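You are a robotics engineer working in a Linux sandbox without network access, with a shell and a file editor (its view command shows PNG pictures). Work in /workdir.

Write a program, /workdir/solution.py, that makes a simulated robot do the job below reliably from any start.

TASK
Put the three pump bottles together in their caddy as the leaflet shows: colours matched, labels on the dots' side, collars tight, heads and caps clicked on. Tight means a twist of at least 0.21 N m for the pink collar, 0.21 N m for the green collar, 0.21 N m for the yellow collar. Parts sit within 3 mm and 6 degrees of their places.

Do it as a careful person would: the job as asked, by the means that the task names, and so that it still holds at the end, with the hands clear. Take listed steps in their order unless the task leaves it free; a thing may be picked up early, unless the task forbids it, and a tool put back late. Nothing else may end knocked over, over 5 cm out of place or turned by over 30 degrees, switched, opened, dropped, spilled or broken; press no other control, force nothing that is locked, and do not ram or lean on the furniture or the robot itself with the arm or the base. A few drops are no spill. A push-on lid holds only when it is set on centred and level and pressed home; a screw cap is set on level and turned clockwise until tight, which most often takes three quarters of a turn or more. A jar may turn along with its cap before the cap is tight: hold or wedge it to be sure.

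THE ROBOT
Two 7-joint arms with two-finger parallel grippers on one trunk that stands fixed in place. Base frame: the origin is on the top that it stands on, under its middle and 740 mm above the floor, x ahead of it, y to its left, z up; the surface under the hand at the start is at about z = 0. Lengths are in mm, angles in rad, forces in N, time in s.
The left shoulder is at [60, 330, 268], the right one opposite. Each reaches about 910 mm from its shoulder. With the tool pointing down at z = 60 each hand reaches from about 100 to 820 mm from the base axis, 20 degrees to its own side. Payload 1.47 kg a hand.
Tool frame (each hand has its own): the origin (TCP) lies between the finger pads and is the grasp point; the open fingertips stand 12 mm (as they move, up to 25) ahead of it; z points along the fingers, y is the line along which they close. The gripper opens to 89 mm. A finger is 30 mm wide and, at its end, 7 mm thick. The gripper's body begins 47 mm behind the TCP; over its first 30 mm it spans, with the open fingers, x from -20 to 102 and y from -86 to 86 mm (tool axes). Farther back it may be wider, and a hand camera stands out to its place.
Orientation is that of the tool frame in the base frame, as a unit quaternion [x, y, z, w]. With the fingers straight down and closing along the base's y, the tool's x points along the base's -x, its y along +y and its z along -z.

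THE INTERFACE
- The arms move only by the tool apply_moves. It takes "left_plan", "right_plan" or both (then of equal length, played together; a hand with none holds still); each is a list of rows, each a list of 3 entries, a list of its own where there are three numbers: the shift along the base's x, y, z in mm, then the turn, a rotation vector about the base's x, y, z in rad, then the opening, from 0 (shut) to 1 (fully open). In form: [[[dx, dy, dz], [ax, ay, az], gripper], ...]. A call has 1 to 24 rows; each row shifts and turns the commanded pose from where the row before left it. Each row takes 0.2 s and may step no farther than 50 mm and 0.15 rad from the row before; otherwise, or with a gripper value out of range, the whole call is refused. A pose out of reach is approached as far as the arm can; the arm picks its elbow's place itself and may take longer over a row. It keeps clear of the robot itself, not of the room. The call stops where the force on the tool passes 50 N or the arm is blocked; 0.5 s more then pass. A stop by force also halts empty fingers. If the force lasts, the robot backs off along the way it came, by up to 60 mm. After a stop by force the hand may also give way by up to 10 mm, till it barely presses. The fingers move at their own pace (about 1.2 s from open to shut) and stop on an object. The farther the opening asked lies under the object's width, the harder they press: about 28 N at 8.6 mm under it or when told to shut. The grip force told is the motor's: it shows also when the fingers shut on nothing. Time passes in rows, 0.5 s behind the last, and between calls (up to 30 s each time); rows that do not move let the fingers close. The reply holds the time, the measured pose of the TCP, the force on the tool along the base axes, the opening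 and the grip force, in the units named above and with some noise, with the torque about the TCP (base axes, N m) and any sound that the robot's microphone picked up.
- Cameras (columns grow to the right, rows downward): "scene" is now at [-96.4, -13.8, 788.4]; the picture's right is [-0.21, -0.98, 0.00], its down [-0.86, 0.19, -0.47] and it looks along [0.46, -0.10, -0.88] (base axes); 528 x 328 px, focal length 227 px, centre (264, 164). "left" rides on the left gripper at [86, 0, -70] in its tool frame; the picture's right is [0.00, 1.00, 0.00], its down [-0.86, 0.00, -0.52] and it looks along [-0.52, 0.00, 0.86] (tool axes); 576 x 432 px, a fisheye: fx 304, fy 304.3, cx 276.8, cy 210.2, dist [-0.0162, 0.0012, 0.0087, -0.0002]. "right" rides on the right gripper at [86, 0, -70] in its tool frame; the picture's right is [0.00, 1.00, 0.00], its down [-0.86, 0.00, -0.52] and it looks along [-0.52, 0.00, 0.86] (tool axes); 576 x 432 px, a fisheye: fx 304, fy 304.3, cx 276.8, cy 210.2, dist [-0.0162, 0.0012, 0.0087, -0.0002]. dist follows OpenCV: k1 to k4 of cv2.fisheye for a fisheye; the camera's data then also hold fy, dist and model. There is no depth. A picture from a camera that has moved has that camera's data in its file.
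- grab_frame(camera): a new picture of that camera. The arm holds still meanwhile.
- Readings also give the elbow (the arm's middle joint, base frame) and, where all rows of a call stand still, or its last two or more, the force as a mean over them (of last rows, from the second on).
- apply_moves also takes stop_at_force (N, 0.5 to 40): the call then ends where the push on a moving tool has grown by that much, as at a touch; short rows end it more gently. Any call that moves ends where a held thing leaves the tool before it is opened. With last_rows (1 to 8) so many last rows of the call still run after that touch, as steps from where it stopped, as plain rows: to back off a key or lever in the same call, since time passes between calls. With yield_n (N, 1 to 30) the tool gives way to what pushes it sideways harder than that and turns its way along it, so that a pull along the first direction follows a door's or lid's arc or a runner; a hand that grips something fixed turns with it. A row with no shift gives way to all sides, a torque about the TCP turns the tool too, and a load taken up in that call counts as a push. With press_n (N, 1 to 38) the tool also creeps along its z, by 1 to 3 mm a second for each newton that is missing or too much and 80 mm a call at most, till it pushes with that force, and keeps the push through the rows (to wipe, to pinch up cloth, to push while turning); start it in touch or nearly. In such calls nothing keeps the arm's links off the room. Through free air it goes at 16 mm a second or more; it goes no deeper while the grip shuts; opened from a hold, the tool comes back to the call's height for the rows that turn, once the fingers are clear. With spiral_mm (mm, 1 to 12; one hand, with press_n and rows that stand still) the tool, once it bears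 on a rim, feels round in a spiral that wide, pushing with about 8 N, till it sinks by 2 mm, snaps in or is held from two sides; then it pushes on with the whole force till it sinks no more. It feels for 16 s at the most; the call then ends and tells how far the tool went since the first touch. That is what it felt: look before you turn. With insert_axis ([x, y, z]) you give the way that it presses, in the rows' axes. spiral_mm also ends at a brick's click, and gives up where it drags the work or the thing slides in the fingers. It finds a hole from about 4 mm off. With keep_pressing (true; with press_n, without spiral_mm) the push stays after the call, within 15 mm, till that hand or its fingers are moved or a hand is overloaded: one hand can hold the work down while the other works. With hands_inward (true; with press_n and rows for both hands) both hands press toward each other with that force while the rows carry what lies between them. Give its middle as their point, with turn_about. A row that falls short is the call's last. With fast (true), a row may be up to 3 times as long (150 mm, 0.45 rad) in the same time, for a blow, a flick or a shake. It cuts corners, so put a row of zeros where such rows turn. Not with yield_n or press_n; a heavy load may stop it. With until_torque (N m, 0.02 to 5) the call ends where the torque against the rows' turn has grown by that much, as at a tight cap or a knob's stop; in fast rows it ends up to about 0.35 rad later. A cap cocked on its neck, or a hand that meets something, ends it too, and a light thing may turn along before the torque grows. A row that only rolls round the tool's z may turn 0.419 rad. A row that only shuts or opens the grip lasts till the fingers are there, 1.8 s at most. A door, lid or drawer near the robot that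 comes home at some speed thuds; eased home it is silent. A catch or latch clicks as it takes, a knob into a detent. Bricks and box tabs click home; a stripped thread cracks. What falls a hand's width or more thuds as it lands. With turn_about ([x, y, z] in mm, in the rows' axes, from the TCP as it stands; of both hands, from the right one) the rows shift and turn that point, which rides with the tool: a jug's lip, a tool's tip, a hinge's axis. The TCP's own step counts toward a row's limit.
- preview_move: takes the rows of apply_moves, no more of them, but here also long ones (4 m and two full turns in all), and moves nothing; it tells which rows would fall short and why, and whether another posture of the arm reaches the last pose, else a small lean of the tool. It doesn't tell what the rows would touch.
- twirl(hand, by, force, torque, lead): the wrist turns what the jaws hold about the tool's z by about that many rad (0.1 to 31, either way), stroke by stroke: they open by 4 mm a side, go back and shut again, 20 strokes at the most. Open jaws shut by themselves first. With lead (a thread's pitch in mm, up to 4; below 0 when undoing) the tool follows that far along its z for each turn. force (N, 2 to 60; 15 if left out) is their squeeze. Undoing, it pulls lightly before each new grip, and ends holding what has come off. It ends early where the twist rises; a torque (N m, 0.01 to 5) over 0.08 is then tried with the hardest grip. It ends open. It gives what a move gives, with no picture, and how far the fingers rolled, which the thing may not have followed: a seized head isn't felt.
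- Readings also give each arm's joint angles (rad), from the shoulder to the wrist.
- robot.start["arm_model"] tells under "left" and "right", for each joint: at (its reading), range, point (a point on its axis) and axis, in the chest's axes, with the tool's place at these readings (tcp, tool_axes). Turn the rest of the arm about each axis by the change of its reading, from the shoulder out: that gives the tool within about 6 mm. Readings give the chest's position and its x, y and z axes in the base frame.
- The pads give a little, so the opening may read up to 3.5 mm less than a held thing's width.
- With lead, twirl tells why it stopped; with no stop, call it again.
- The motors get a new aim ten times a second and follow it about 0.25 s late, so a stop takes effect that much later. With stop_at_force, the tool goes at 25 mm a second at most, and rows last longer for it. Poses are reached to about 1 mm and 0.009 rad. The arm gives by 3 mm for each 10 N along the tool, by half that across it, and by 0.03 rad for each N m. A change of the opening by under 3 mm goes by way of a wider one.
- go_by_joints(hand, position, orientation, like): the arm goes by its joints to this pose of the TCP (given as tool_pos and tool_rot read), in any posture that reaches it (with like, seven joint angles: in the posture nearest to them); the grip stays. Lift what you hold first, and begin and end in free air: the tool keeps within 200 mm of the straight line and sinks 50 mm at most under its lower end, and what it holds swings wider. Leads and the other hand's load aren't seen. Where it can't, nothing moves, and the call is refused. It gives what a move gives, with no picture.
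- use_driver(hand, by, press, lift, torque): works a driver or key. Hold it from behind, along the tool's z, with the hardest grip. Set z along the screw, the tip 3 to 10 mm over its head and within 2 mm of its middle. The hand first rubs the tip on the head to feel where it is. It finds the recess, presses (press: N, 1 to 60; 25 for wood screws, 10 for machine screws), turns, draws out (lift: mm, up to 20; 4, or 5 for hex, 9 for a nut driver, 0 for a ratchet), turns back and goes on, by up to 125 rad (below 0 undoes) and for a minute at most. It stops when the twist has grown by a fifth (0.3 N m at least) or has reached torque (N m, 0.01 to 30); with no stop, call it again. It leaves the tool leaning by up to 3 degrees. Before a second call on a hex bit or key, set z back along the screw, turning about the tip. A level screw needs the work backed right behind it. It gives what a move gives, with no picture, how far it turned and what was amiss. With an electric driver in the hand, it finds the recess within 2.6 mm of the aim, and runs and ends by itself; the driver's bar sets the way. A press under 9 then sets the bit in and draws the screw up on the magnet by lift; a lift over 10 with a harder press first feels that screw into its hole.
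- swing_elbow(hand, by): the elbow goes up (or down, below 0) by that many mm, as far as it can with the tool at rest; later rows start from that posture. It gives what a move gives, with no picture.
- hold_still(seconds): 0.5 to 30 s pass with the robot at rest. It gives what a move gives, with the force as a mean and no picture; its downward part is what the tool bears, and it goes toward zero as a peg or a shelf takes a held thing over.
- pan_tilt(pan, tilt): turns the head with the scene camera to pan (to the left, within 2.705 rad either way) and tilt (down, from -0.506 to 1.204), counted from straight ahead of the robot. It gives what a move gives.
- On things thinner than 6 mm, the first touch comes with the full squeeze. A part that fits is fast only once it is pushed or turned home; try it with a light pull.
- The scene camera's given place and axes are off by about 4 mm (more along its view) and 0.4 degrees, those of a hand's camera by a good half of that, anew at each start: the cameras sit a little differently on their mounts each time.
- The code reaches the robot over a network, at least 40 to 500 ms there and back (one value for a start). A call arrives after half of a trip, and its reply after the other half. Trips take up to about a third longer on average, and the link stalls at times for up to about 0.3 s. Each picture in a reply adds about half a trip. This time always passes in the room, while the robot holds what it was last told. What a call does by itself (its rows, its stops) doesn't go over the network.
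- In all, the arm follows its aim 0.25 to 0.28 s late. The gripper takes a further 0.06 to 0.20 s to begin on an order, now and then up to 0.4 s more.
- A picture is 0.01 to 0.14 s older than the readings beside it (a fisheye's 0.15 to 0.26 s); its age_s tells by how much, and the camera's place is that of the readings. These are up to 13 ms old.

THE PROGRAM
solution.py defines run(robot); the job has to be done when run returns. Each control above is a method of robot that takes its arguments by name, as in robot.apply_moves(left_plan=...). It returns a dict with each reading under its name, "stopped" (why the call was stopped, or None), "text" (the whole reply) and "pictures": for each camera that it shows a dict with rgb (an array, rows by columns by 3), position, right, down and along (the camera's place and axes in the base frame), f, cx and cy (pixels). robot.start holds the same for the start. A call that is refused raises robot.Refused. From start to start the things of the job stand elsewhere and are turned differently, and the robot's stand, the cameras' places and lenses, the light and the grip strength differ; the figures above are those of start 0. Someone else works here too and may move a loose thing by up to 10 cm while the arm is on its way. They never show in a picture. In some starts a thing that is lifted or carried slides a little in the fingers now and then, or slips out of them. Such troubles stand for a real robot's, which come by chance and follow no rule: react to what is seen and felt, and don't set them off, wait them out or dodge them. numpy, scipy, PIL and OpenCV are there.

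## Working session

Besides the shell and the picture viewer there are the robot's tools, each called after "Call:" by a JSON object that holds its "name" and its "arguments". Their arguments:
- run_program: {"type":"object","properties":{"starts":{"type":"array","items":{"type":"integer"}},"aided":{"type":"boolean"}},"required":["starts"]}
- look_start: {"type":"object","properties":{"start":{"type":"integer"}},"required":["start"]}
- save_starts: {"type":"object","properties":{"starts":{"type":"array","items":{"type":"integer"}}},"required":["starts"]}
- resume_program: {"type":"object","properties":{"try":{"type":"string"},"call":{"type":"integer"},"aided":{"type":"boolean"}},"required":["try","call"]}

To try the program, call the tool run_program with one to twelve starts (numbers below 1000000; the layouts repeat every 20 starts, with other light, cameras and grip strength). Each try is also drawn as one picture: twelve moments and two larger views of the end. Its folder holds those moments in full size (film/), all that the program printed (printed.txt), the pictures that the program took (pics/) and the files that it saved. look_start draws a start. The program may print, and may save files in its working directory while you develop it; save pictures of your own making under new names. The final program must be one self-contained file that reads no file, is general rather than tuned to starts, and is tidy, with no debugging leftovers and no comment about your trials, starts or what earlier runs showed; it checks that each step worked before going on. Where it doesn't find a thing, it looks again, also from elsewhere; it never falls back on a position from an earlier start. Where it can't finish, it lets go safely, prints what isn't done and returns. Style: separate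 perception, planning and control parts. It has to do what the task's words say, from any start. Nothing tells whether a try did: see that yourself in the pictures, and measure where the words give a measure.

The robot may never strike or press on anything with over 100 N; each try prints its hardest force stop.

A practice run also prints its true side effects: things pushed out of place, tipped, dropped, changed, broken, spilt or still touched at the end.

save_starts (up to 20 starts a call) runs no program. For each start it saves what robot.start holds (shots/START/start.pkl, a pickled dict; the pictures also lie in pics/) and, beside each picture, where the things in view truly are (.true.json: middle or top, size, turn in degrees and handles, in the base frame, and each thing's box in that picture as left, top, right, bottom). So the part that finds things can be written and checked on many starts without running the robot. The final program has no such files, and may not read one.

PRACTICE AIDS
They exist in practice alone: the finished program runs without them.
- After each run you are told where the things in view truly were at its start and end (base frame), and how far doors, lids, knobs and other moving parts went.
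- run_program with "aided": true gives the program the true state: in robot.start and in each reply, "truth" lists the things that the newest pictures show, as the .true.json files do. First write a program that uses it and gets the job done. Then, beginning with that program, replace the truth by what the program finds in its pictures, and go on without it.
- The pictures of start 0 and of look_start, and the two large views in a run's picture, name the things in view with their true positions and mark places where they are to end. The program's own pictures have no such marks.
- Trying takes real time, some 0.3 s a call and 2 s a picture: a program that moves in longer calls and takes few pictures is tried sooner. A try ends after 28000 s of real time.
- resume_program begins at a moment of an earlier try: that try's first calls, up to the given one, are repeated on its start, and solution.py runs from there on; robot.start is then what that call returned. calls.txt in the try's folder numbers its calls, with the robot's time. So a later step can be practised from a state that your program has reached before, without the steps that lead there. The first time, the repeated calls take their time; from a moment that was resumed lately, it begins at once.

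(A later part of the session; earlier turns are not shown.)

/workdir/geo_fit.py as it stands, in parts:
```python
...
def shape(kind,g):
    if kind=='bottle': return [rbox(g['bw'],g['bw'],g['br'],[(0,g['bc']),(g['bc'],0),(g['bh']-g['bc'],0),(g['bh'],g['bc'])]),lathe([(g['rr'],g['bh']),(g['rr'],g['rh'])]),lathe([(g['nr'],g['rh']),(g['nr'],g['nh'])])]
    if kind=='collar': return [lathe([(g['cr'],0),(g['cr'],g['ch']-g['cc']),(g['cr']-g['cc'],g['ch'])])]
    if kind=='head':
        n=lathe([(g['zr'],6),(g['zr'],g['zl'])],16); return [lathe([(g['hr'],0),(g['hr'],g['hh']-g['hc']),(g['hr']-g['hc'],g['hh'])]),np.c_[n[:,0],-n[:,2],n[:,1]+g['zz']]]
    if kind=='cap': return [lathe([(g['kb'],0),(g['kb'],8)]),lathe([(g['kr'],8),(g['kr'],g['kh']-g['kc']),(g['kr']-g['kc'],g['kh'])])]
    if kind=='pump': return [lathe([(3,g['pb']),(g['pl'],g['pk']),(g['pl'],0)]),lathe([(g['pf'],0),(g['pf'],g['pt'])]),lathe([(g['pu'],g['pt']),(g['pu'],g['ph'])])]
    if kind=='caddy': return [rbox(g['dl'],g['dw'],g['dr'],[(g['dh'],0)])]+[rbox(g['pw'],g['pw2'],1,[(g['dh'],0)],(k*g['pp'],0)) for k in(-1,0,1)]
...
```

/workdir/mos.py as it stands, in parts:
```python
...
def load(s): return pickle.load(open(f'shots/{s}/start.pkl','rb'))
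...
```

```bash
cd /workdir && cat > src/a_geometry.py <<'E'
"""Puts three pump bottles together in their caddy.

The file has six parts: geometry, models, perception, planning, control and the job.
Lengths are in mm, angles in rad, forces in N. A pose is a 4 x 4 matrix in the base frame.
"""
import itertools
import math
from collections import namedtuple

import cv2
import numpy as np
from scipy import ndimage
from scipy.spatial.transform import Rotation

# ======================================================================================
# Geometry
# ======================================================================================

X, Y, Z = np.eye(3)
TAU = 2 * math.pi


def turn(vector):
    """The rotation matrix of a rotation vector."""
    return cv2.Rodrigues(np.asarray(vector, float))[0]


def turn_vector(matrix):
    """The rotation vector of a rotation matrix."""
    return cv2.Rodrigues(np.ascontiguousarray(matrix))[0].ravel()


def make_pose(position=(0, 0, 0), rotation=None):
    pose = np.eye(4)
    pose[:3, 3] = position
    if rotation is not None:
        pose[:3, :3] = rotation
    return pose


def inverse(pose):
    return make_pose(-pose[:3, 3] @ pose[:3, :3], pose[:3, :3].T)


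def to_outer(pose, points):
    """Points given in the pose's own frame, in the frame that the pose is given in."""
    return np.asarray(points) @ pose[:3, :3].T + pose[:3, 3]


def to_inner(pose, points):
    return (np.asarray(points) - pose[:3, 3]) @ pose[:3, :3]


def shifted(pose, shift):
    return make_pose(pose[:3, 3] + shift, pose[:3, :3])


def turned(pose, vector, pivot):
    """The pose turned by a rotation vector about a point."""
    rotation = turn(vector)
    return make_pose(pivot + rotation @ (pose[:3, 3] - pivot), rotation @ pose[:3, :3])


def difference(goal, start):
    """The shift and the rotation vector that lead from start to goal."""
    return goal[:3, 3] - start[:3, 3], turn_vector(goal[:3, :3] @ start[:3, :3].T)


def norm(vectors):
    return np.sqrt(np.square(vectors).sum(-1))


def unit(vectors):
    return vectors / (norm(vectors)[..., None] + 1e-12)


def wrap(angle):
    return (angle + math.pi) % TAU - math.pi


def heading(vector):
    return math.atan2(vector[1], vector[0])


def level(angle):
    """The horizontal unit vector with that heading."""
    return np.array([math.cos(angle), math.sin(angle), 0.0])


def tilt_of(pose):
    """The angle between the pose's z axis and the vertical."""
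    return math.acos(np.clip(pose[2, 2], -1, 1))


def circle(count):
    return np.arange(count) * TAU / count


def ring(radius, z, count=16):
    return np.array([radius * level(angle) + z * Z for angle in circle(count)])


def lattice(xs, ys, zs):
    """All combinations of the coordinates, as an array indexed by x, y, z."""
    return np.stack(np.meshgrid(xs, ys, zs, indexing="ij"), -1).astype(float)


def axes_along(z_axis):
    """A rotation matrix whose z axis points along the vector."""
    z_axis = unit(z_axis)
    x_axis = unit(np.cross(Y if abs(z_axis[1]) < 0.9 else X, z_axis))
    return np.column_stack([x_axis, np.cross(z_axis, x_axis), z_axis])


class Block:
    """A prism with rounded upright edges: a box, a cylinder or anything between."""

    def __init__(self, frame, half, radius=0.0, white=False):
        self.frame, self.half, self.radius, self.white = frame, np.array(half, float), radius, white

    def section(self, per_corner=7):
        """The corners of the cross-section, in order."""
        corners = []
        for quarter, signs in enumerate([(1, 1), (-1, 1), (-1, -1), (1, -1)]):
            for angle in (quarter + np.linspace(0, 1, per_corner if self.radius else 1)) * TAU / 4:
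                corners.append(signs * (self.half[:2] - self.radius) + self.radius * level(angle)[:2])
        return np.array(corners)

    def vertices(self, per_corner=7):
        section = self.section(per_corner)
        ends = [np.column_stack([section, np.full(len(section), z)]) for z in (-self.half[2], self.half[2])]
        return to_outer(self.frame, np.vstack(ends))

    def surface(self, spacing):
        """Points that cover the block's faces and edges."""
        steps = [np.linspace(-half, half, math.ceil(2 * half / spacing) + 1) for half in self.half]
        points = lattice(*steps).reshape(-1, 3)
        points = points[(abs(points) >= self.half - 1e-6).any(1)]
        if self.radius:
            core = np.clip(points[:, :2], self.radius - self.half[:2], self.half[:2] - self.radius)
            out = points[:, :2] - core
            points[:, :2] = core + out * np.minimum(1, self.radius / (norm(out) + 1e-9))[:, None]
        return to_outer(self.frame, points)


def box(xs, ys, zs, radius=0.0, frame=np.eye(4)):
    low, high = np.sort([xs, ys, zs], axis=1).T
    return Block(frame @ make_pose((low + high) / 2), (high - low) / 2, radius)


def rod(start, end, radius, white=False):
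    start, end = np.array(start, float), np.array(end, float)
    frame = make_pose((start + end) / 2, axes_along(end - start))
    return Block(frame, (radius, radius, norm(end - start) / 2), radius, white)


def disc(radius, bottom, top, white=False):
    return rod(bottom * Z, top * Z, radius, white)


class Solid:
    """A set of blocks, packed for distance and line-of-sight tests."""

    SLABS = np.array([level(angle) for angle in circle(12)[:6]] + [Z])

    def __init__(self, frames, halves, radii):
        self.frames, self.halves, self.radii = frames, halves, radii

    @classmethod
    def of(cls, blocks):
        return cls(np.array([block.frame for block in blocks]).reshape(-1, 4, 4),
                   np.array([block.half for block in blocks]).reshape(-1, 3),
                   np.array([block.radius for block in blocks], float))

    @classmethod
    def union(cls, solids):
        solids = [cls.of([])] + list(solids)
        return cls(np.concatenate([solid.frames for solid in solids]),
                   np.concatenate([solid.halves for solid in solids]),
                   np.concatenate([solid.radii for solid in solids]))

    def at(self, pose):
        return Solid(pose @ self.frames, self.halves, self.radii)

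    def only(self, choice):
        return Solid(self.frames[choice], self.halves[choice], self.radii[choice])

    def distance(self, points):
        """The signed distance of each point from the nearest block."""
        if not len(self.radii):
            return np.full(len(points), np.inf)
        out = abs((points - self.frames[:, None, :3, 3]) @ self.frames[:, :3, :3]) - self.halves[:, None]
        radii = self.radii[:, None]
        x, y, z = out[..., 0] + radii, out[..., 1] + radii, out[..., 2]
        side = np.hypot(np.maximum(x, 0), np.maximum(y, 0)) + np.minimum(np.maximum(x, y), 0) - radii
        return (np.hypot(np.maximum(side, 0), np.maximum(z, 0)) + np.minimum(np.maximum(side, z), 0)).min(0)

    def first_hit(self, eye, points, grow=0.0):
        """Where the sight line to each point first meets a block: 0 at the eye, 1 at the point."""
        rays = points - eye
        hits = np.full(len(points), np.inf)
        if not len(points):
            return hits
        middle = unit(rays.mean(0))
        spread = math.acos(np.clip((unit(rays) @ middle).min(), -1, 1))
        towards = self.frames[:, :3, 3] - eye
        sizes = (norm(self.halves) + grow) / norm(towards)
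        sizes = np.where(sizes < 1, np.arcsin(np.minimum(sizes, 1)), math.pi)
        near = self.only(np.arccos(np.clip(unit(towards) @ middle, -1, 1)) < spread + sizes)
        if not len(near.radii):
            return hits
        rounding = near.radii[:, None] * [1, 1, 0]
        extents = (near.halves - rounding) @ abs(self.SLABS.T) + near.radii[:, None] * (1 - self.SLABS[:, 2])
        normals = near.frames[:, :3, :3] @ self.SLABS.T
        offsets = (near.frames[:, None, :3, 3] - eye) @ normals
        rates = 1 / (rays @ normals + 1e-9)
        middles, spans = offsets * rates, (extents[:, None] + grow) * abs(rates)
        enter, leave = (middles - spans).max(2), (middles + spans).min(2)
        return np.where((enter < leave) & (leave > 0), enter, np.inf).min(0)
E
cat > src/b_models.py <<'E'


# ======================================================================================
# Models of the parts, the furniture and the robot
# ======================================================================================

COLOURS = ("pink", "green", "yellow")
STEPS = ("bottle", "pump", "collar", "head", "cap")
HANDS = ("left", "right")

# A part's z axis points up when it is assembled; labels, nozzles and the caddy's dots face its -y.
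POCKETS = {"pink": -75.0, "green": 0.0, "yellow": 75.0}
SEAT_HEIGHTS = {"bottle": 10.0, "pump": 116.0, "collar": 103.0, "head": 136.5, "cap": 94.0}
CADDY_HEIGHT = 40.0
BOARD_HEIGHT = 8.0
RACK_HEIGHT = 116.0
RACK_BOARD_OFFSET = 88.0
LEAFLET_SHEET = make_pose((0, 0, 0), turn(Y * math.radians(30.3)))
TABLE = ((20.0, 700.0), (-740.0, 530.0))

# A mark tells poses with like outlines apart. Its score is gain * (layer - reference - threshold),
# with the reference taken at a second set of points if there is one.
Mark = namedtuple("Mark", "points normals layer gain threshold reference", defaults=[None])


class Shape:
    """What a kind of thing looks like, in its own frame."""

    def __init__(self, blocks, contours=None, tint=0.5, marks=(), spins=1, flips=False, spacing=3.0):
        self.blocks = blocks
        self.solid = Solid.of(blocks)
        self.contours = contours or blocks
        self.contour_vertices = [block.vertices() for block in self.contours]
        self.tint = tint
        self.marks = marks
        self.middle = blocks[0].frame[:3, 3]
        self.vertices = np.vstack([block.vertices(4) for block in blocks])
        self.size = norm(self.vertices - self.middle).max()
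        self.cloud = np.vstack([block.surface(spacing) for block in blocks])
        turns = [np.eye(4)] + [turned(np.eye(4), X * math.pi, self.middle)] * flips
        self.lookalikes = [flip @ make_pose(rotation=turn(Z * spin)) for flip in turns for spin in circle(spins)]


def square(half, zs, radius=0.0, x=0.0):
    return box((x - half, x + half), (-half, half), zs, radius)


def make_shapes():
    label = lattice([-10, 0, 10], [-23], [44, 56, 68]).reshape(-1, 3)
    nozzle = np.array([[0, -y, 10.5] for y in (11.5, 12.5, 13.5)])
    pockets = [square(23.75, (CADDY_HEIGHT, CADDY_HEIGHT), x=x) for x in POCKETS.values()]
    dots = [rod((x, -39, 20), (x, -37, 20), 6.0) for x in POCKETS.values()]
    return {
        "bottle": Shape([square(22.9, (0, 83), 5.0), disc(17.1, 83, 89), disc(11.05, 89, 106)], spins=4,
                        marks=[Mark(label, -Y, "tint", -4.0, 0.25)]),
        "pump": Shape([disc(6.5, 2.6, 17), disc(10.6, 0, 2.6), disc(5.6, -27, 0),
                       disc(3.0, 17, 29, white=True), disc(2.0, -96, -27, white=True)], spacing=2.5),
        "collar": Shape([disc(15.55, 0, 18)], flips=True,
                        marks=[Mark(ring(9.8, 18), Z, "luma", 3.0, -0.2, ring(13.8, 18)),
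                               Mark(ring(9.8, 0), -Z, "luma", -3.0, -0.2, ring(13.8, 0))]),
        "head": Shape([disc(8.45, 0, 15), rod((0, -7, 10.5), (0, -14.7, 10.5), 2.4)], spins=24, flips=True,
                      marks=[Mark(nozzle, None, "tint", 4.0, 0.15),
                             Mark(ring(1.5, 15, 6), Z, "luma", 2.0, -0.25, ring(6.5, 15, 6)),
                             Mark(ring(1.5, 0, 6), -Z, "luma", -2.0, -0.25, ring(6.5, 0, 6))], spacing=2.5),
        "cap": Shape([disc(19.4, 0, 64)], tint=0.2, flips=True,
                     marks=[Mark(ring(19.4, 4), unit(ring(1, -0.3)), "tint", 8.0, 0.25)]),
        "caddy": Shape([box((-114, 114), (-38, 38), (0, CADDY_HEIGHT), 12.0)] + dots, spacing=4.0,
                       contours=[box((-114, 114), (-38, 38), (CADDY_HEIGHT, CADDY_HEIGHT), 12.0)] + pockets),
        "board": Shape([box((-120, 120), (-125, 125), (0, BOARD_HEIGHT), 10.0)], spacing=5.0,
                       contours=[box((-120, 120), (-125, 125), (BOARD_HEIGHT, BOARD_HEIGHT), 10.0)]),
        "rack": Shape([box((-15, 15), (-102, 102), (108, RACK_HEIGHT))]
                      + [box((-17, 17), (side * 93, side * 103), (0, RACK_HEIGHT)) for side in (-1, 1)],
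                      spacing=4.0),
        "leaflet": Shape([box((-2, 6), (-215, 215), (0, 310), frame=LEAFLET_SHEET),
                          box((0, 200), (-215, 215), (0, 6)), box((100, 200), (-215, 215), (0, 170))],
                         spacing=9.0),
        "post": Shape([disc(43, 0, 85), box((-130, 62), (-26, 26), (78, 104)),
                       rod((0, 0, 90), (-110, 0, 600), 27)], spacing=7.0),
    }


SHAPES = make_shapes()


class Thing:
    """Something on the table, with what is believed about it."""

    def __init__(self, kind, colour=None, pose=None):
        self.kind, self.colour, self.shape = kind, colour, SHAPES[kind]
        self.name = f"{colour} {kind}" if colour else kind
        self.pose = pose
        self.since = 0  # the first view that shows it where it is now
        self.seated = False

    @property
    def middle(self):
        return to_outer(self.pose, self.shape.middle)

    @property
    def solid(self):
        return self.shape.solid.at(self.pose)

    @property
    def cloud(self):
        return to_outer(self.pose, self.shape.cloud)


FULL_OPENING = 89.0
CAMERA_MOUNT = make_pose((85.6, 0, -70.2), turn(Y * -0.5433) @ turn(Z * math.pi / 2))
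HAND_BODY = [box((-22, 22), (-45, 45), (-78, -47)), box((-38, 38), (-52, 52), (-150, -76), 30.0),
             box((-57, -30), (-18, 18), (-120, -77)), box((66, 107), (-18, 18), (-100, -57)),
             box((30, 90), (-18, 18), (-127, -82)), disc(48, -250, -150)]


def finger_angle(opening):
    return math.asin((opening / 2 - 9) / 55)


def tip_reach(opening):
    """How far the fingertips stand ahead of the tool's origin."""
    return 55 * math.cos(finger_angle(opening)) - 29.9


def finger_blocks(opening):
    """The fingers and their knuckles, in the tool frame."""
    inner, tip, angle = opening / 2, tip_reach(opening), finger_angle(opening) + 0.42
    knuckle = np.array([35 + 50 * math.sin(angle), -91 + 50 * math.cos(angle)])
    blocks = []
    for side in (-1, 1):
        blocks.append(box((-15, 15), (side * inner, side * (inner + 9)), (tip - 8, tip)))
        blocks.append(box((-15, 15), (side * inner, side * (inner + 12.5)), (tip - 46, tip - 8)))
        for start, end in (((inner + 11, tip - 46), knuckle), ((35, -91), knuckle)):
            ends = np.array([[0, side * start[0], start[1]], [0, side * end[0], end[1]]])
            along = unit(ends[1] - ends[0])
            frame = make_pose(ends.mean(0), np.column_stack([X, np.cross(along, X), along]))
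            blocks.append(Block(frame, (17, 9, norm(ends[1] - ends[0]) / 2 + 7)))
    return blocks


class Kinematics:
    """One arm's joints, as a product of turns about their axes."""

    LINK_RADIUS = 52.0

    def __init__(self, model, chest):
        self.zero = np.array(model["at"])
        self.limits = np.array(model["range"])
        self.points = to_outer(chest, model["point"])
        self.axes = unit(np.array(model["axis"]) @ chest[:3, :3].T)
        tool_axes = Rotation.from_matrix(np.array(model["tool_axes"]).T).as_matrix()
        self.tool = chest @ make_pose(model["tcp"], tool_axes)
        self.base = self.points[0] * [1, 1, 0]
        self.cross = np.cross(np.eye(3), self.axes[:, None])

    def forward(self, joints):
        """The tool's pose, and a point on each joint's axis with that axis."""
        angles = (joints - self.zero)[:, None, None]
        turns = np.eye(3) + np.sin(angles) * self.cross + (1 - np.cos(angles)) * (self.cross @ self.cross)
        links = np.tile(np.eye(4), (7, 1, 1))
        links[:, :3, :3] = turns
        links[:, :3, 3] = self.points - (turns @ self.points[:, :, None])[..., 0]
        for index in range(1, 7):
            links[index] = links[index - 1] @ links[index]
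        points = (links[:, :3, :3] @ self.points[:, :, None])[..., 0] + links[:, :3, 3]
        return links[6] @ self.tool, points, (links[:, :3, :3] @ self.axes[:, :, None])[..., 0]

    def follow(self, joints, goal, rounds=4, untwist=False):
        """The joints that reach the goal with the least motion, as the arm picks them, or None."""
        joints = np.array(joints, float)
        for _ in range(rounds + 1):
            tool, points, axes = self.forward(joints)
            shift, rotation = difference(goal, tool)
            error = np.concatenate([shift / 300, rotation])
            twist = np.zeros(7)
            twist[2] = -0.5 * joints[2] * untwist
            if norm(error) < 0.003 and abs(twist[2]) < 0.02:
                return joints
            levers = (tool[:3, 3] - points) / 300
            speeds = axes[:, [1, 2, 0]] * levers[:, [2, 0, 1]] - axes[:, [2, 0, 1]] * levers[:, [1, 2, 0]]
            jacobian = np.hstack([speeds, axes]).T
            error = error * min(1, 0.4 / (norm(error) + 1e-9)) - jacobian @ twist
            joints += twist + jacobian.T @ np.linalg.solve(jacobian @ jacobian.T + 1e-4 * np.eye(6), error)
        return None

    def natural(self, goal):
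        """The joints for a pose with the tool pointing down and the elbow up, or None."""
        bearing = heading(goal[:3, 3] - self.base)
        roll = wrap(bearing - heading(goal[:3, 0]))
        joints = self.follow([bearing * self.axes[0, 2], 0, 0, 2, 0, 1.3, roll], goal, 25, untwist=True)
        if joints is None:
            return None
        joints[6] = wrap(joints[6])
        return joints if self.slack(joints) > 0.1 else None

    def slack(self, joints):
        """How far the joints are from their nearest limit."""
        return min((joints - self.limits[:, 0]).min(), (self.limits[:, 1] - joints).min())

    def spine(self, joints):
        """Points along the middle of the arm, from its foot to above the wrist."""
        tool, points, _ = self.forward(joints)
        return np.array([self.base, points[1], points[3], points[5], to_outer(tool, -Z * 240)])

    def blocks(self, joints):
        spine = self.spine(joints)
        links = [rod(start, end, self.LINK_RADIUS) for start, end in zip(spine, spine[1:])]
        return links + [rod(self.base, self.base + Z * 14, 64)]
E
```

```text
bash: src/a_geometry.py: No such file or directory
bash: src/b_models.py: No such file or directory
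```

```bash
cd /workdir && mkdir -p src && ls -t /tmp/bash_jobs.$UID/ | head -4; for d in $(ls -td /tmp/bash_jobs.$UID/* | head -3); do ls $d; done
```

```text
ce538256f4d4
pid
stderr
stdout
waiter
```

```bash
cd /workdir && mkdir -p src && cat > src/a_geometry.py <<'E'
"""Puts three pump bottles together in their caddy.

The file has six parts: geometry, models, perception, planning, control and the job.
Lengths are in mm, angles in rad, forces in N. A pose is a 4 x 4 matrix in the base frame.
"""
import itertools
import math
from collections import namedtuple

import cv2
import numpy as np
from scipy import ndimage
from scipy.spatial.transform import Rotation

# ======================================================================================
# Geometry
# ======================================================================================

X, Y, Z = np.eye(3)
TAU = 2 * math.pi


def turn(vector):
    """The rotation matrix of a rotation vector."""
    return cv2.Rodrigues(np.asarray(vector, float))[0]


def turn_vector(matrix):
    """The rotation vector of a rotation matrix."""
    return cv2.Rodrigues(np.ascontiguousarray(matrix))[0].ravel()


def make_pose(position=(0, 0, 0), rotation=None):
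    pose = np.eye(4)
    pose[:3, 3] = position
    if rotation is not None:
        pose[:3, :3] = rotation
    return pose


def inverse(pose):
    return make_pose(-pose[:3, 3] @ pose[:3, :3], pose[:3, :3].T)


def to_outer(pose, points):
    """Points given in the pose's own frame, in the frame that the pose is given in."""
    return np.asarray(points) @ pose[:3, :3].T + pose[:3, 3]


def to_inner(pose, points):
    return (np.asarray(points) - pose[:3, 3]) @ pose[:3, :3]


def shifted(pose, shift):
    return make_pose(pose[:3, 3] + shift, pose[:3, :3])


def turned(pose, vector, pivot):
    """The pose turned by a rotation vector about a point."""
    rotation = turn(vector)
    return make_pose(pivot + rotation @ (pose[:3, 3] - pivot), rotation @ pose[:3, :3])


def difference(goal, start):
    """The shift and the rotation vector that lead from start to goal."""
    return goal[:3, 3] - start[:3, 3], turn_vector(goal[:3, :3] @ start[:3, :3].T)


def norm(vectors):
    return np.sqrt(np.square(vectors).sum(-1))


def unit(vectors):
    return vectors / (norm(vectors)[..., None] + 1e-12)


def wrap(angle):
    return (angle + math.pi) % TAU - math.pi


def heading(vector):
    return math.atan2(vector[1], vector[0])


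def level(angle):
    """The horizontal unit vector with that heading."""
    return np.array([math.cos(angle), math.sin(angle), 0.0])


def tilt_of(pose):
    """The angle between the pose's z axis and the vertical."""
    return math.acos(np.clip(pose[2, 2], -1, 1))


def circle(count):
    return np.arange(count) * TAU / count


def ring(radius, z, count=16):
    return np.array([radius * level(angle) + z * Z for angle in circle(count)])


def lattice(xs, ys, zs):
    """All combinations of the coordinates, as an array indexed by x, y, z."""
    return np.stack(np.meshgrid(xs, ys, zs, indexing="ij"), -1).astype(float)


def axes_along(z_axis):
    """A rotation matrix whose z axis points along the vector."""
    z_axis = unit(z_axis)
    x_axis = unit(np.cross(Y if abs(z_axis[1]) < 0.9 else X, z_axis))
    return np.column_stack([x_axis, np.cross(z_axis, x_axis), z_axis])


class Block:
    """A prism with rounded upright edges: a box, a cylinder or anything between."""

    def __init__(self, frame, half, radius=0.0, white=False):
        self.frame, self.half, self.radius, self.white = frame, np.array(half, float), radius, white

    def section(self, per_corner=7):
        """The corners of the cross-section, in order."""
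        corners = []
        for quarter, signs in enumerate([(1, 1), (-1, 1), (-1, -1), (1, -1)]):
            for angle in (quarter + np.linspace(0, 1, per_corner if self.radius else 1)) * TAU / 4:
                corners.append(signs * (self.half[:2] - self.radius) + self.radius * level(angle)[:2])
        return np.array(corners)

    def vertices(self, per_corner=7):
        section = self.section(per_corner)
        ends = [np.column_stack([section, np.full(len(section), z)]) for z in (-self.half[2], self.half[2])]
        return to_outer(self.frame, np.vstack(ends))

    def surface(self, spacing):
        """Points that cover the block's faces and edges."""
        steps = [np.linspace(-half, half, math.ceil(2 * half / spacing) + 1) for half in self.half]
        points = lattice(*steps).reshape(-1, 3)
        points = points[(abs(points) >= self.half - 1e-6).any(1)]
        if self.radius:
            core = np.clip(points[:, :2], self.radius - self.half[:2], self.half[:2] - self.radius)
            out = points[:, :2] - core
            points[:, :2] = core + out * np.minimum(1, self.radius / (norm(out) + 1e-9))[:, None]
        return to_outer(self.frame, points)


def box(xs, ys, zs, radius=0.0, frame=np.eye(4)):
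    low, high = np.sort([xs, ys, zs], axis=1).T
    return Block(frame @ make_pose((low + high) / 2), (high - low) / 2, radius)


def rod(start, end, radius, white=False):
    start, end = np.array(start, float), np.array(end, float)
    frame = make_pose((start + end) / 2, axes_along(end - start))
    return Block(frame, (radius, radius, norm(end - start) / 2), radius, white)


def disc(radius, bottom, top, white=False):
    return rod(bottom * Z, top * Z, radius, white)


class Solid:
    """A set of blocks, packed for distance and line-of-sight tests."""

    SLABS = np.array([level(angle) for angle in circle(12)[:6]] + [Z])

    def __init__(self, frames, halves, radii):
        self.frames, self.halves, self.radii = frames, halves, radii

    @classmethod
    def of(cls, blocks):
        return cls(np.array([block.frame for block in blocks]).reshape(-1, 4, 4),
                   np.array([block.half for block in blocks]).reshape(-1, 3),
                   np.array([block.radius for block in blocks], float))

    @classmethod
    def union(cls, solids):
        solids = [NOTHING] + list(solids)
        return cls(np.concatenate([solid.frames for solid in solids]),
                   np.concatenate([solid.halves for solid in solids]),
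                   np.concatenate([solid.radii for solid in solids]))

    def at(self, pose):
        return Solid(pose @ self.frames, self.halves, self.radii)

    def only(self, choice):
        return Solid(self.frames[choice], self.halves[choice], self.radii[choice])

    def distance(self, points):
        """The signed distance of each point from the nearest block."""
        if not len(self.radii):
            return np.full(len(points), np.inf)
        out = abs((points - self.frames[:, None, :3, 3]) @ self.frames[:, :3, :3]) - self.halves[:, None]
        radii = self.radii[:, None]
        x, y, z = out[..., 0] + radii, out[..., 1] + radii, out[..., 2]
        side = np.hypot(np.maximum(x, 0), np.maximum(y, 0)) + np.minimum(np.maximum(x, y), 0) - radii
        return (np.hypot(np.maximum(side, 0), np.maximum(z, 0)) + np.minimum(np.maximum(side, z), 0)).min(0)

    def first_hit(self, eye, points, grow=0.0):
        """Where the sight line to each point first meets a block: 0 at the eye, 1 at the point."""
        rays = points - eye
        misses = np.full(len(points), np.inf)
        if not len(points) or not len(self.radii):
            return misses
        middle = unit(rays.mean(0))
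        spread = math.acos(np.clip((unit(rays) @ middle).min(), -1, 1))
        towards = self.frames[:, :3, 3] - eye
        sizes = (norm(self.halves) + abs(grow)) / norm(towards)
        sizes = np.where(sizes < 1, np.arcsin(np.minimum(sizes, 1)), math.pi)
        near = self.only(np.arccos(np.clip(unit(towards) @ middle, -1, 1)) < spread + sizes)
        if not len(near.radii):
            return misses
        rounding = near.radii[:, None] * [1, 1, 0]
        extents = (near.halves - rounding) @ abs(self.SLABS.T) + near.radii[:, None] * (1 - self.SLABS[:, 2])
        normals = near.frames[:, :3, :3] @ self.SLABS.T
        offsets = (near.frames[:, None, :3, 3] - eye) @ normals
        rates = 1 / (rays @ normals + 1e-9)
        middles, spans = offsets * rates, (extents[:, None] + grow) * abs(rates)
        enter, leave = (middles - spans).max(2), (middles + spans).min(2)
        return np.where((enter < leave) & (leave > 0), enter, np.inf).min(0)


NOTHING = Solid.of([])
E
cat > src/b_models.py <<'E'


# ======================================================================================
# Models of the parts, the furniture and the robot
# ======================================================================================

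COLOURS = ("pink", "green", "yellow")
STEPS = ("bottle", "pump", "collar", "head", "cap")
HANDS = ("left", "right")

# A part's z axis points up when it is assembled; labels, nozzles and the caddy's dots face its -y.
POCKETS = {"pink": -75.0, "green": 0.0, "yellow": 75.0}
SEAT_HEIGHTS = {"bottle": 10.0, "pump": 116.0, "collar": 103.0, "head": 136.5, "cap": 94.0}
CADDY_HEIGHT = 40.0
BOARD_HEIGHT = 8.0
RACK_HEIGHT = 116.0
RACK_BOARD_OFFSET = 88.0
LEAFLET_SHEET = make_pose((0, 0, 0), turn(Y * math.radians(30.3)))
TABLE = ((20.0, 700.0), (-740.0, 530.0))

# A mark tells poses with like outlines apart. Its score is gain * (layer - reference - threshold),
# with the reference taken at a second set of points if there is one.
Mark = namedtuple("Mark", "points normals layer gain threshold reference", defaults=[None])


class Shape:
    """What a kind of thing looks like, in its own frame."""

    def __init__(self, blocks, contours=None, tint=0.5, marks=(), spins=1, flips=False, spacing=3.0):
        self.blocks = blocks
        self.solid = Solid.of(blocks)
        self.contours = contours or blocks
        self.contour_vertices = [block.vertices() for block in self.contours]
        self.tint = tint
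        self.marks = marks
        self.middle = blocks[0].frame[:3, 3]
        self.vertices = np.vstack([block.vertices(4) for block in blocks])
        self.size = norm(self.vertices - self.middle).max()
        self.cloud = np.vstack([block.surface(spacing) for block in blocks])
        turns = [np.eye(4)] + [turned(np.eye(4), X * math.pi, self.middle)] * flips
        self.lookalikes = [flip @ make_pose(rotation=turn(Z * spin)) for flip in turns for spin in circle(spins)]


def square(half, zs, radius=0.0, x=0.0):
    return box((x - half, x + half), (-half, half), zs, radius)


def make_shapes():
    label = lattice([-10, 0, 10], [-23], [44, 56, 68]).reshape(-1, 3)
    nozzle = np.array([[0, -y, 10.5] for y in (11.5, 12.5, 13.5)])
    pockets = [square(23.75, (CADDY_HEIGHT, CADDY_HEIGHT), x=x) for x in POCKETS.values()]
    dots = [rod((x, -39, 20), (x, -37, 20), 6.0) for x in POCKETS.values()]
    return {
        "bottle": Shape([square(22.9, (0, 83), 5.0), disc(17.1, 83, 89), disc(11.05, 89, 106)], spins=4,
                        marks=[Mark(label, -Y, "tint", -4.0, 0.25)]),
        "pump": Shape([disc(6.5, 2.6, 17), disc(10.6, 0, 2.6), disc(5.6, -27, 0),
                       disc(3.0, 17, 29, white=True), disc(2.0, -96, -27, white=True)], spacing=2.5),
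        "collar": Shape([disc(15.55, 0, 18)], flips=True,
                        marks=[Mark(ring(9.8, 18), Z, "luma", 3.0, -0.2, ring(13.8, 18)),
                               Mark(ring(9.8, 0), -Z, "luma", -3.0, -0.2, ring(13.8, 0))]),
        "head": Shape([disc(8.45, 0, 15), rod((0, -7, 10.5), (0, -14.7, 10.5), 2.4)], spins=24, flips=True,
                      marks=[Mark(nozzle, None, "tint", 4.0, 0.15),
                             Mark(ring(1.5, 15, 6), Z, "luma", 2.0, -0.25, ring(6.5, 15, 6)),
                             Mark(ring(1.5, 0, 6), -Z, "luma", -2.0, -0.25, ring(6.5, 0, 6))], spacing=2.5),
        "cap": Shape([disc(19.4, 0, 64)], tint=0.2, flips=True,
                     marks=[Mark(ring(19.4, 4), unit(ring(1, -0.3)), "tint", 8.0, 0.25)]),
        "caddy": Shape([box((-114, 114), (-38, 38), (0, CADDY_HEIGHT), 12.0)] + dots, spacing=4.0,
                       contours=[box((-114, 114), (-38, 38), (CADDY_HEIGHT, CADDY_HEIGHT), 12.0)] + pockets),
        "board": Shape([box((-120, 120), (-125, 125), (0, BOARD_HEIGHT), 10.0)], spacing=5.0,
                       contours=[box((-120, 120), (-125, 125), (BOARD_HEIGHT, BOARD_HEIGHT), 10.0)]),
        "rack": Shape([box((-15, 15), (-102, 102), (108, RACK_HEIGHT))]
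                      + [box((-17, 17), (side * 93, side * 103), (0, RACK_HEIGHT)) for side in (-1, 1)],
                      spacing=4.0),
        "leaflet": Shape([box((-2, 6), (-215, 215), (0, 310), frame=LEAFLET_SHEET),
                          box((0, 200), (-215, 215), (0, 6)), box((100, 200), (-215, 215), (0, 170))],
                         spacing=9.0),
        "post": Shape([disc(43, 0, 85), box((-130, 62), (-26, 26), (78, 104)),
                       rod((0, 0, 90), (-110, 0, 600), 27)], spacing=7.0),
    }


SHAPES = make_shapes()


class Thing:
    """Something on the table, with what is believed about it."""

    def __init__(self, kind, colour=None, pose=None):
        self.kind, self.colour, self.shape = kind, colour, SHAPES[kind]
        self.name = f"{colour} {kind}" if colour else kind
        self.pose = pose
        self.since = 0  # the first view that shows it where it is now
        self.seated = False

    @property
    def middle(self):
        return to_outer(self.pose, self.shape.middle)

    @property
    def solid(self):
        return self.shape.solid.at(self.pose)

    @property
    def cloud(self):
        return to_outer(self.pose, self.shape.cloud)


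FULL_OPENING = 89.0
CAMERA_MOUNT = make_pose((85.65, 0, -70.25), turn(Y * -0.5433) @ turn(Z * math.pi / 2))
HAND_BODY = [box((-22, 22), (-45, 45), (-78, -47)), box((-38, 38), (-52, 52), (-150, -76), 30.0),
             box((-57, -30), (-18, 18), (-120, -77)), disc(48, -250, -150)]
HAND_CAMERA = [box((66, 107), (-18, 18), (-100, -57)), box((30, 90), (-18, 18), (-127, -82))]


def finger_angle(opening):
    return math.asin((opening / 2 - 9) / 55)


def tip_reach(opening):
    """How far the fingertips stand ahead of the tool's origin."""
    return 55 * math.cos(finger_angle(opening)) - 29.9


def finger_blocks(opening):
    """The fingers and their knuckles, in the tool frame."""
    inner, tip, angle = opening / 2, tip_reach(opening), finger_angle(opening) + 0.42
    knuckle = np.array([35 + 50 * math.sin(angle), -91 + 50 * math.cos(angle)])
    blocks = []
    for side in (-1, 1):
        blocks.append(box((-15, 15), (side * inner, side * (inner + 9)), (tip - 8, tip)))
        blocks.append(box((-15, 15), (side * inner, side * (inner + 12.5)), (tip - 46, tip - 8)))
        for start, end in (((inner + 11, tip - 46), knuckle), ((35, -91), knuckle)):
            ends = np.array([[0, side * start[0], start[1]], [0, side * end[0], end[1]]])
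            along = unit(ends[1] - ends[0])
            frame = make_pose(ends.mean(0), np.column_stack([X, np.cross(along, X), along]))
            blocks.append(Block(frame, (17, 9, norm(ends[1] - ends[0]) / 2 + 7)))
    return blocks


class Kinematics:
    """One arm's joints, as a product of turns about their axes."""

    LINK_RADIUS = 52.0

    def __init__(self, model, chest):
        self.zero = np.array(model["at"])
        self.limits = np.array(model["range"])
        self.points = to_outer(chest, model["point"])
        self.axes = unit(np.array(model["axis"]) @ chest[:3, :3].T)
        tool_axes = Rotation.from_matrix(np.array(model["tool_axes"]).T).as_matrix()
        self.tool = chest @ make_pose(model["tcp"], tool_axes)
        self.base = self.points[0] * [1, 1, 0]
        self.cross = np.cross(np.eye(3), self.axes[:, None])

    def forward(self, joints):
        """The tool's pose, and a point on each joint's axis with that axis."""
        angles = (joints - self.zero)[:, None, None]
        turns = np.eye(3) + np.sin(angles) * self.cross + (1 - np.cos(angles)) * (self.cross @ self.cross)
        links = np.tile(np.eye(4), (7, 1, 1))
        links[:, :3, :3] = turns
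        links[:, :3, 3] = self.points - (turns @ self.points[:, :, None])[..., 0]
        for index in range(1, 7):
            links[index] = links[index - 1] @ links[index]
        points = (links[:, :3, :3] @ self.points[:, :, None])[..., 0] + links[:, :3, 3]
        return links[6] @ self.tool, points, (links[:, :3, :3] @ self.axes[:, :, None])[..., 0]

    def follow(self, joints, goal, rounds=4, untwist=False):
        """The joints that reach the goal with the least motion, as the arm picks them, or None."""
        joints = np.array(joints, float)
        for _ in range(rounds + 1):
            tool, points, axes = self.forward(joints)
            shift, rotation = difference(goal, tool)
            error = np.concatenate([shift / 300, rotation])
            twist = np.zeros(7)
            twist[2] = -0.5 * joints[2] * untwist
            if norm(error) < 0.003 and abs(twist[2]) < 0.02:
                return joints
            levers = (tool[:3, 3] - points) / 300
            speeds = axes[:, [1, 2, 0]] * levers[:, [2, 0, 1]] - axes[:, [2, 0, 1]] * levers[:, [1, 2, 0]]
            jacobian = np.hstack([speeds, axes]).T
            error = error * min(1, 0.4 / (norm(error) + 1e-9)) - jacobian @ twist
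            joints += twist + jacobian.T @ np.linalg.solve(jacobian @ jacobian.T + 1e-4 * np.eye(6), error)
        return None

    def natural(self, goal):
        """The joints for a pose with the tool pointing down and the elbow up, or None."""
        bearing = heading(goal[:3, 3] - self.base)
        roll = wrap(bearing - heading(goal[:3, 0]))
        joints = self.follow([bearing * self.axes[0, 2], 0, 0, 2, 0, 1.3, roll], goal, 25, untwist=True)
        if joints is None:
            return None
        joints[6] = wrap(joints[6])
        return joints if self.slack(joints) > 0.1 else None

    def slack(self, joints):
        """How far the joints are from their nearest limit."""
        return min((joints - self.limits[:, 0]).min(), (self.limits[:, 1] - joints).min())

    def spine(self, joints):
        """Points along the middle of the arm, from its foot to above the wrist."""
        tool, points, _ = self.forward(joints)
        return np.array([self.base, points[1], points[3], points[5], to_outer(tool, -Z * 240)])

    def blocks(self, joints):
        spine = self.spine(joints)
        links = [rod(start, end, self.LINK_RADIUS) for start, end in zip(spine, spine[1:])]
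        return links + [rod(self.base, self.base + Z * 14, 64)]
E
cat > t1.py <<'E'
exec(open('src/a_geometry.py').read()+open('src/b_models.py').read())
import pickle,time
np.set_printoptions(precision=2,suppress=True,linewidth=200)
st=pickle.load(open('shots/3/start.pkl','rb'))
K={h:Kinematics(st['arm_model'][h],make_pose(st['chest position'])) for h in HANDS}
for n,h,p,_,r in pickle.load(open(f'runs/010_start103/shots.pkl','rb'))[::3]:
    T=make_pose(r[h+'_tool_pos'],Rotation.from_quat(r[h+'_tool_rot']).as_matrix()); t=time.time(); q=K[h].natural(T)
    C=make_pose(p['position'],np.array([p['right'],p['down'],p['along']]).T)
    print(n,q,r[h+'_joint angles'],round(time.time()-t,4),difference(C@inverse(CAMERA_MOUNT),T))
print({k:len(s.cloud) for k,s in SHAPES.items()})
E
python3 t1.py
```

```text
sr0 [ 0.56 -0.14  0.    1.86 -0.    1.43 -2.49] [0.559, -0.143, -0.002, 1.861, -0.002, 1.426, -2.487] 0.0016 (array([-0.3 , -0.07,  0.63]), array([ 0., -0.,  0.]))
sr3 [-0.51 -0.31 -0.    2.02  0.    1.42 -1.75] [-0.478, -0.304, -0.03, 2.018, -0.005, 1.424, -1.744] 0.0003 (array([-0.67, -0.15,  0.42]), array([ 0., -0.,  0.]))
sr6 [-0.   -0.4  -0.    2.1   0.    1.45  1.57] [-0.005, -0.396, 0.002, 2.094, 0.003, 1.445, 1.566] 0.0004 (array([-0.62, -0.08,  0.57]), array([ 0., -0., -0.]))
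cr2 [ 0.57 -0.47  0.    2.61  0.    1.   -1.35] [1.166, -0.546, -0.553, 2.599, -0.319, 1.049, -1.079] 0.0002 (array([-0.46, -0.11,  0.33]), array([ 0., -0., -0.]))
sl2 [ 0.02 -0.06 -0.02  1.77  0.    1.43 -0.94] [0.01, -0.061, -0.01, 1.773, 0.002, 1.431, -0.941] 0.0006 (array([-0.42,  0.01, -0.37]), array([ 0., -0., -0.]))
sl5 [ 0.81 -0.74  0.04  2.32  0.02  1.55  1.  ] [0.81, -0.735, 0.038, 2.325, 0.023, 1.552, 0.997] 0.0015 (array([-0.47,  0.16, -0.83]), array([ 0., -0.,  0.]))
cl1 [ 1.06  0.13 -0.    2.02 -0.    0.99  0.  ] [0.92, 0.129, 0.145, 2.016, -0.021, 0.997, 0.019] 0.0003 (array([-0.62,  0.27, -0.59]), array([ 0., -0.,  0.]))
yellow travel cap1 [ 1.04 -0.35 -0.04  2.52 -0.02  0.97  1.78] [0.808, -0.36, 0.18, 2.522, 0.075, 0.974, 1.709] 0.0011 (array([-0.48,  0.04, -1.  ]), array([ 0., -0.,  0.]))
{'bottle': 3014, 'pump': 1040, 'collar': 508, 'head': 310, 'cap': 1484, 'caddy': 3784, 'board': 5194, 'rack': 2558, 'leaflet': 9314, 'post': 4284}
```

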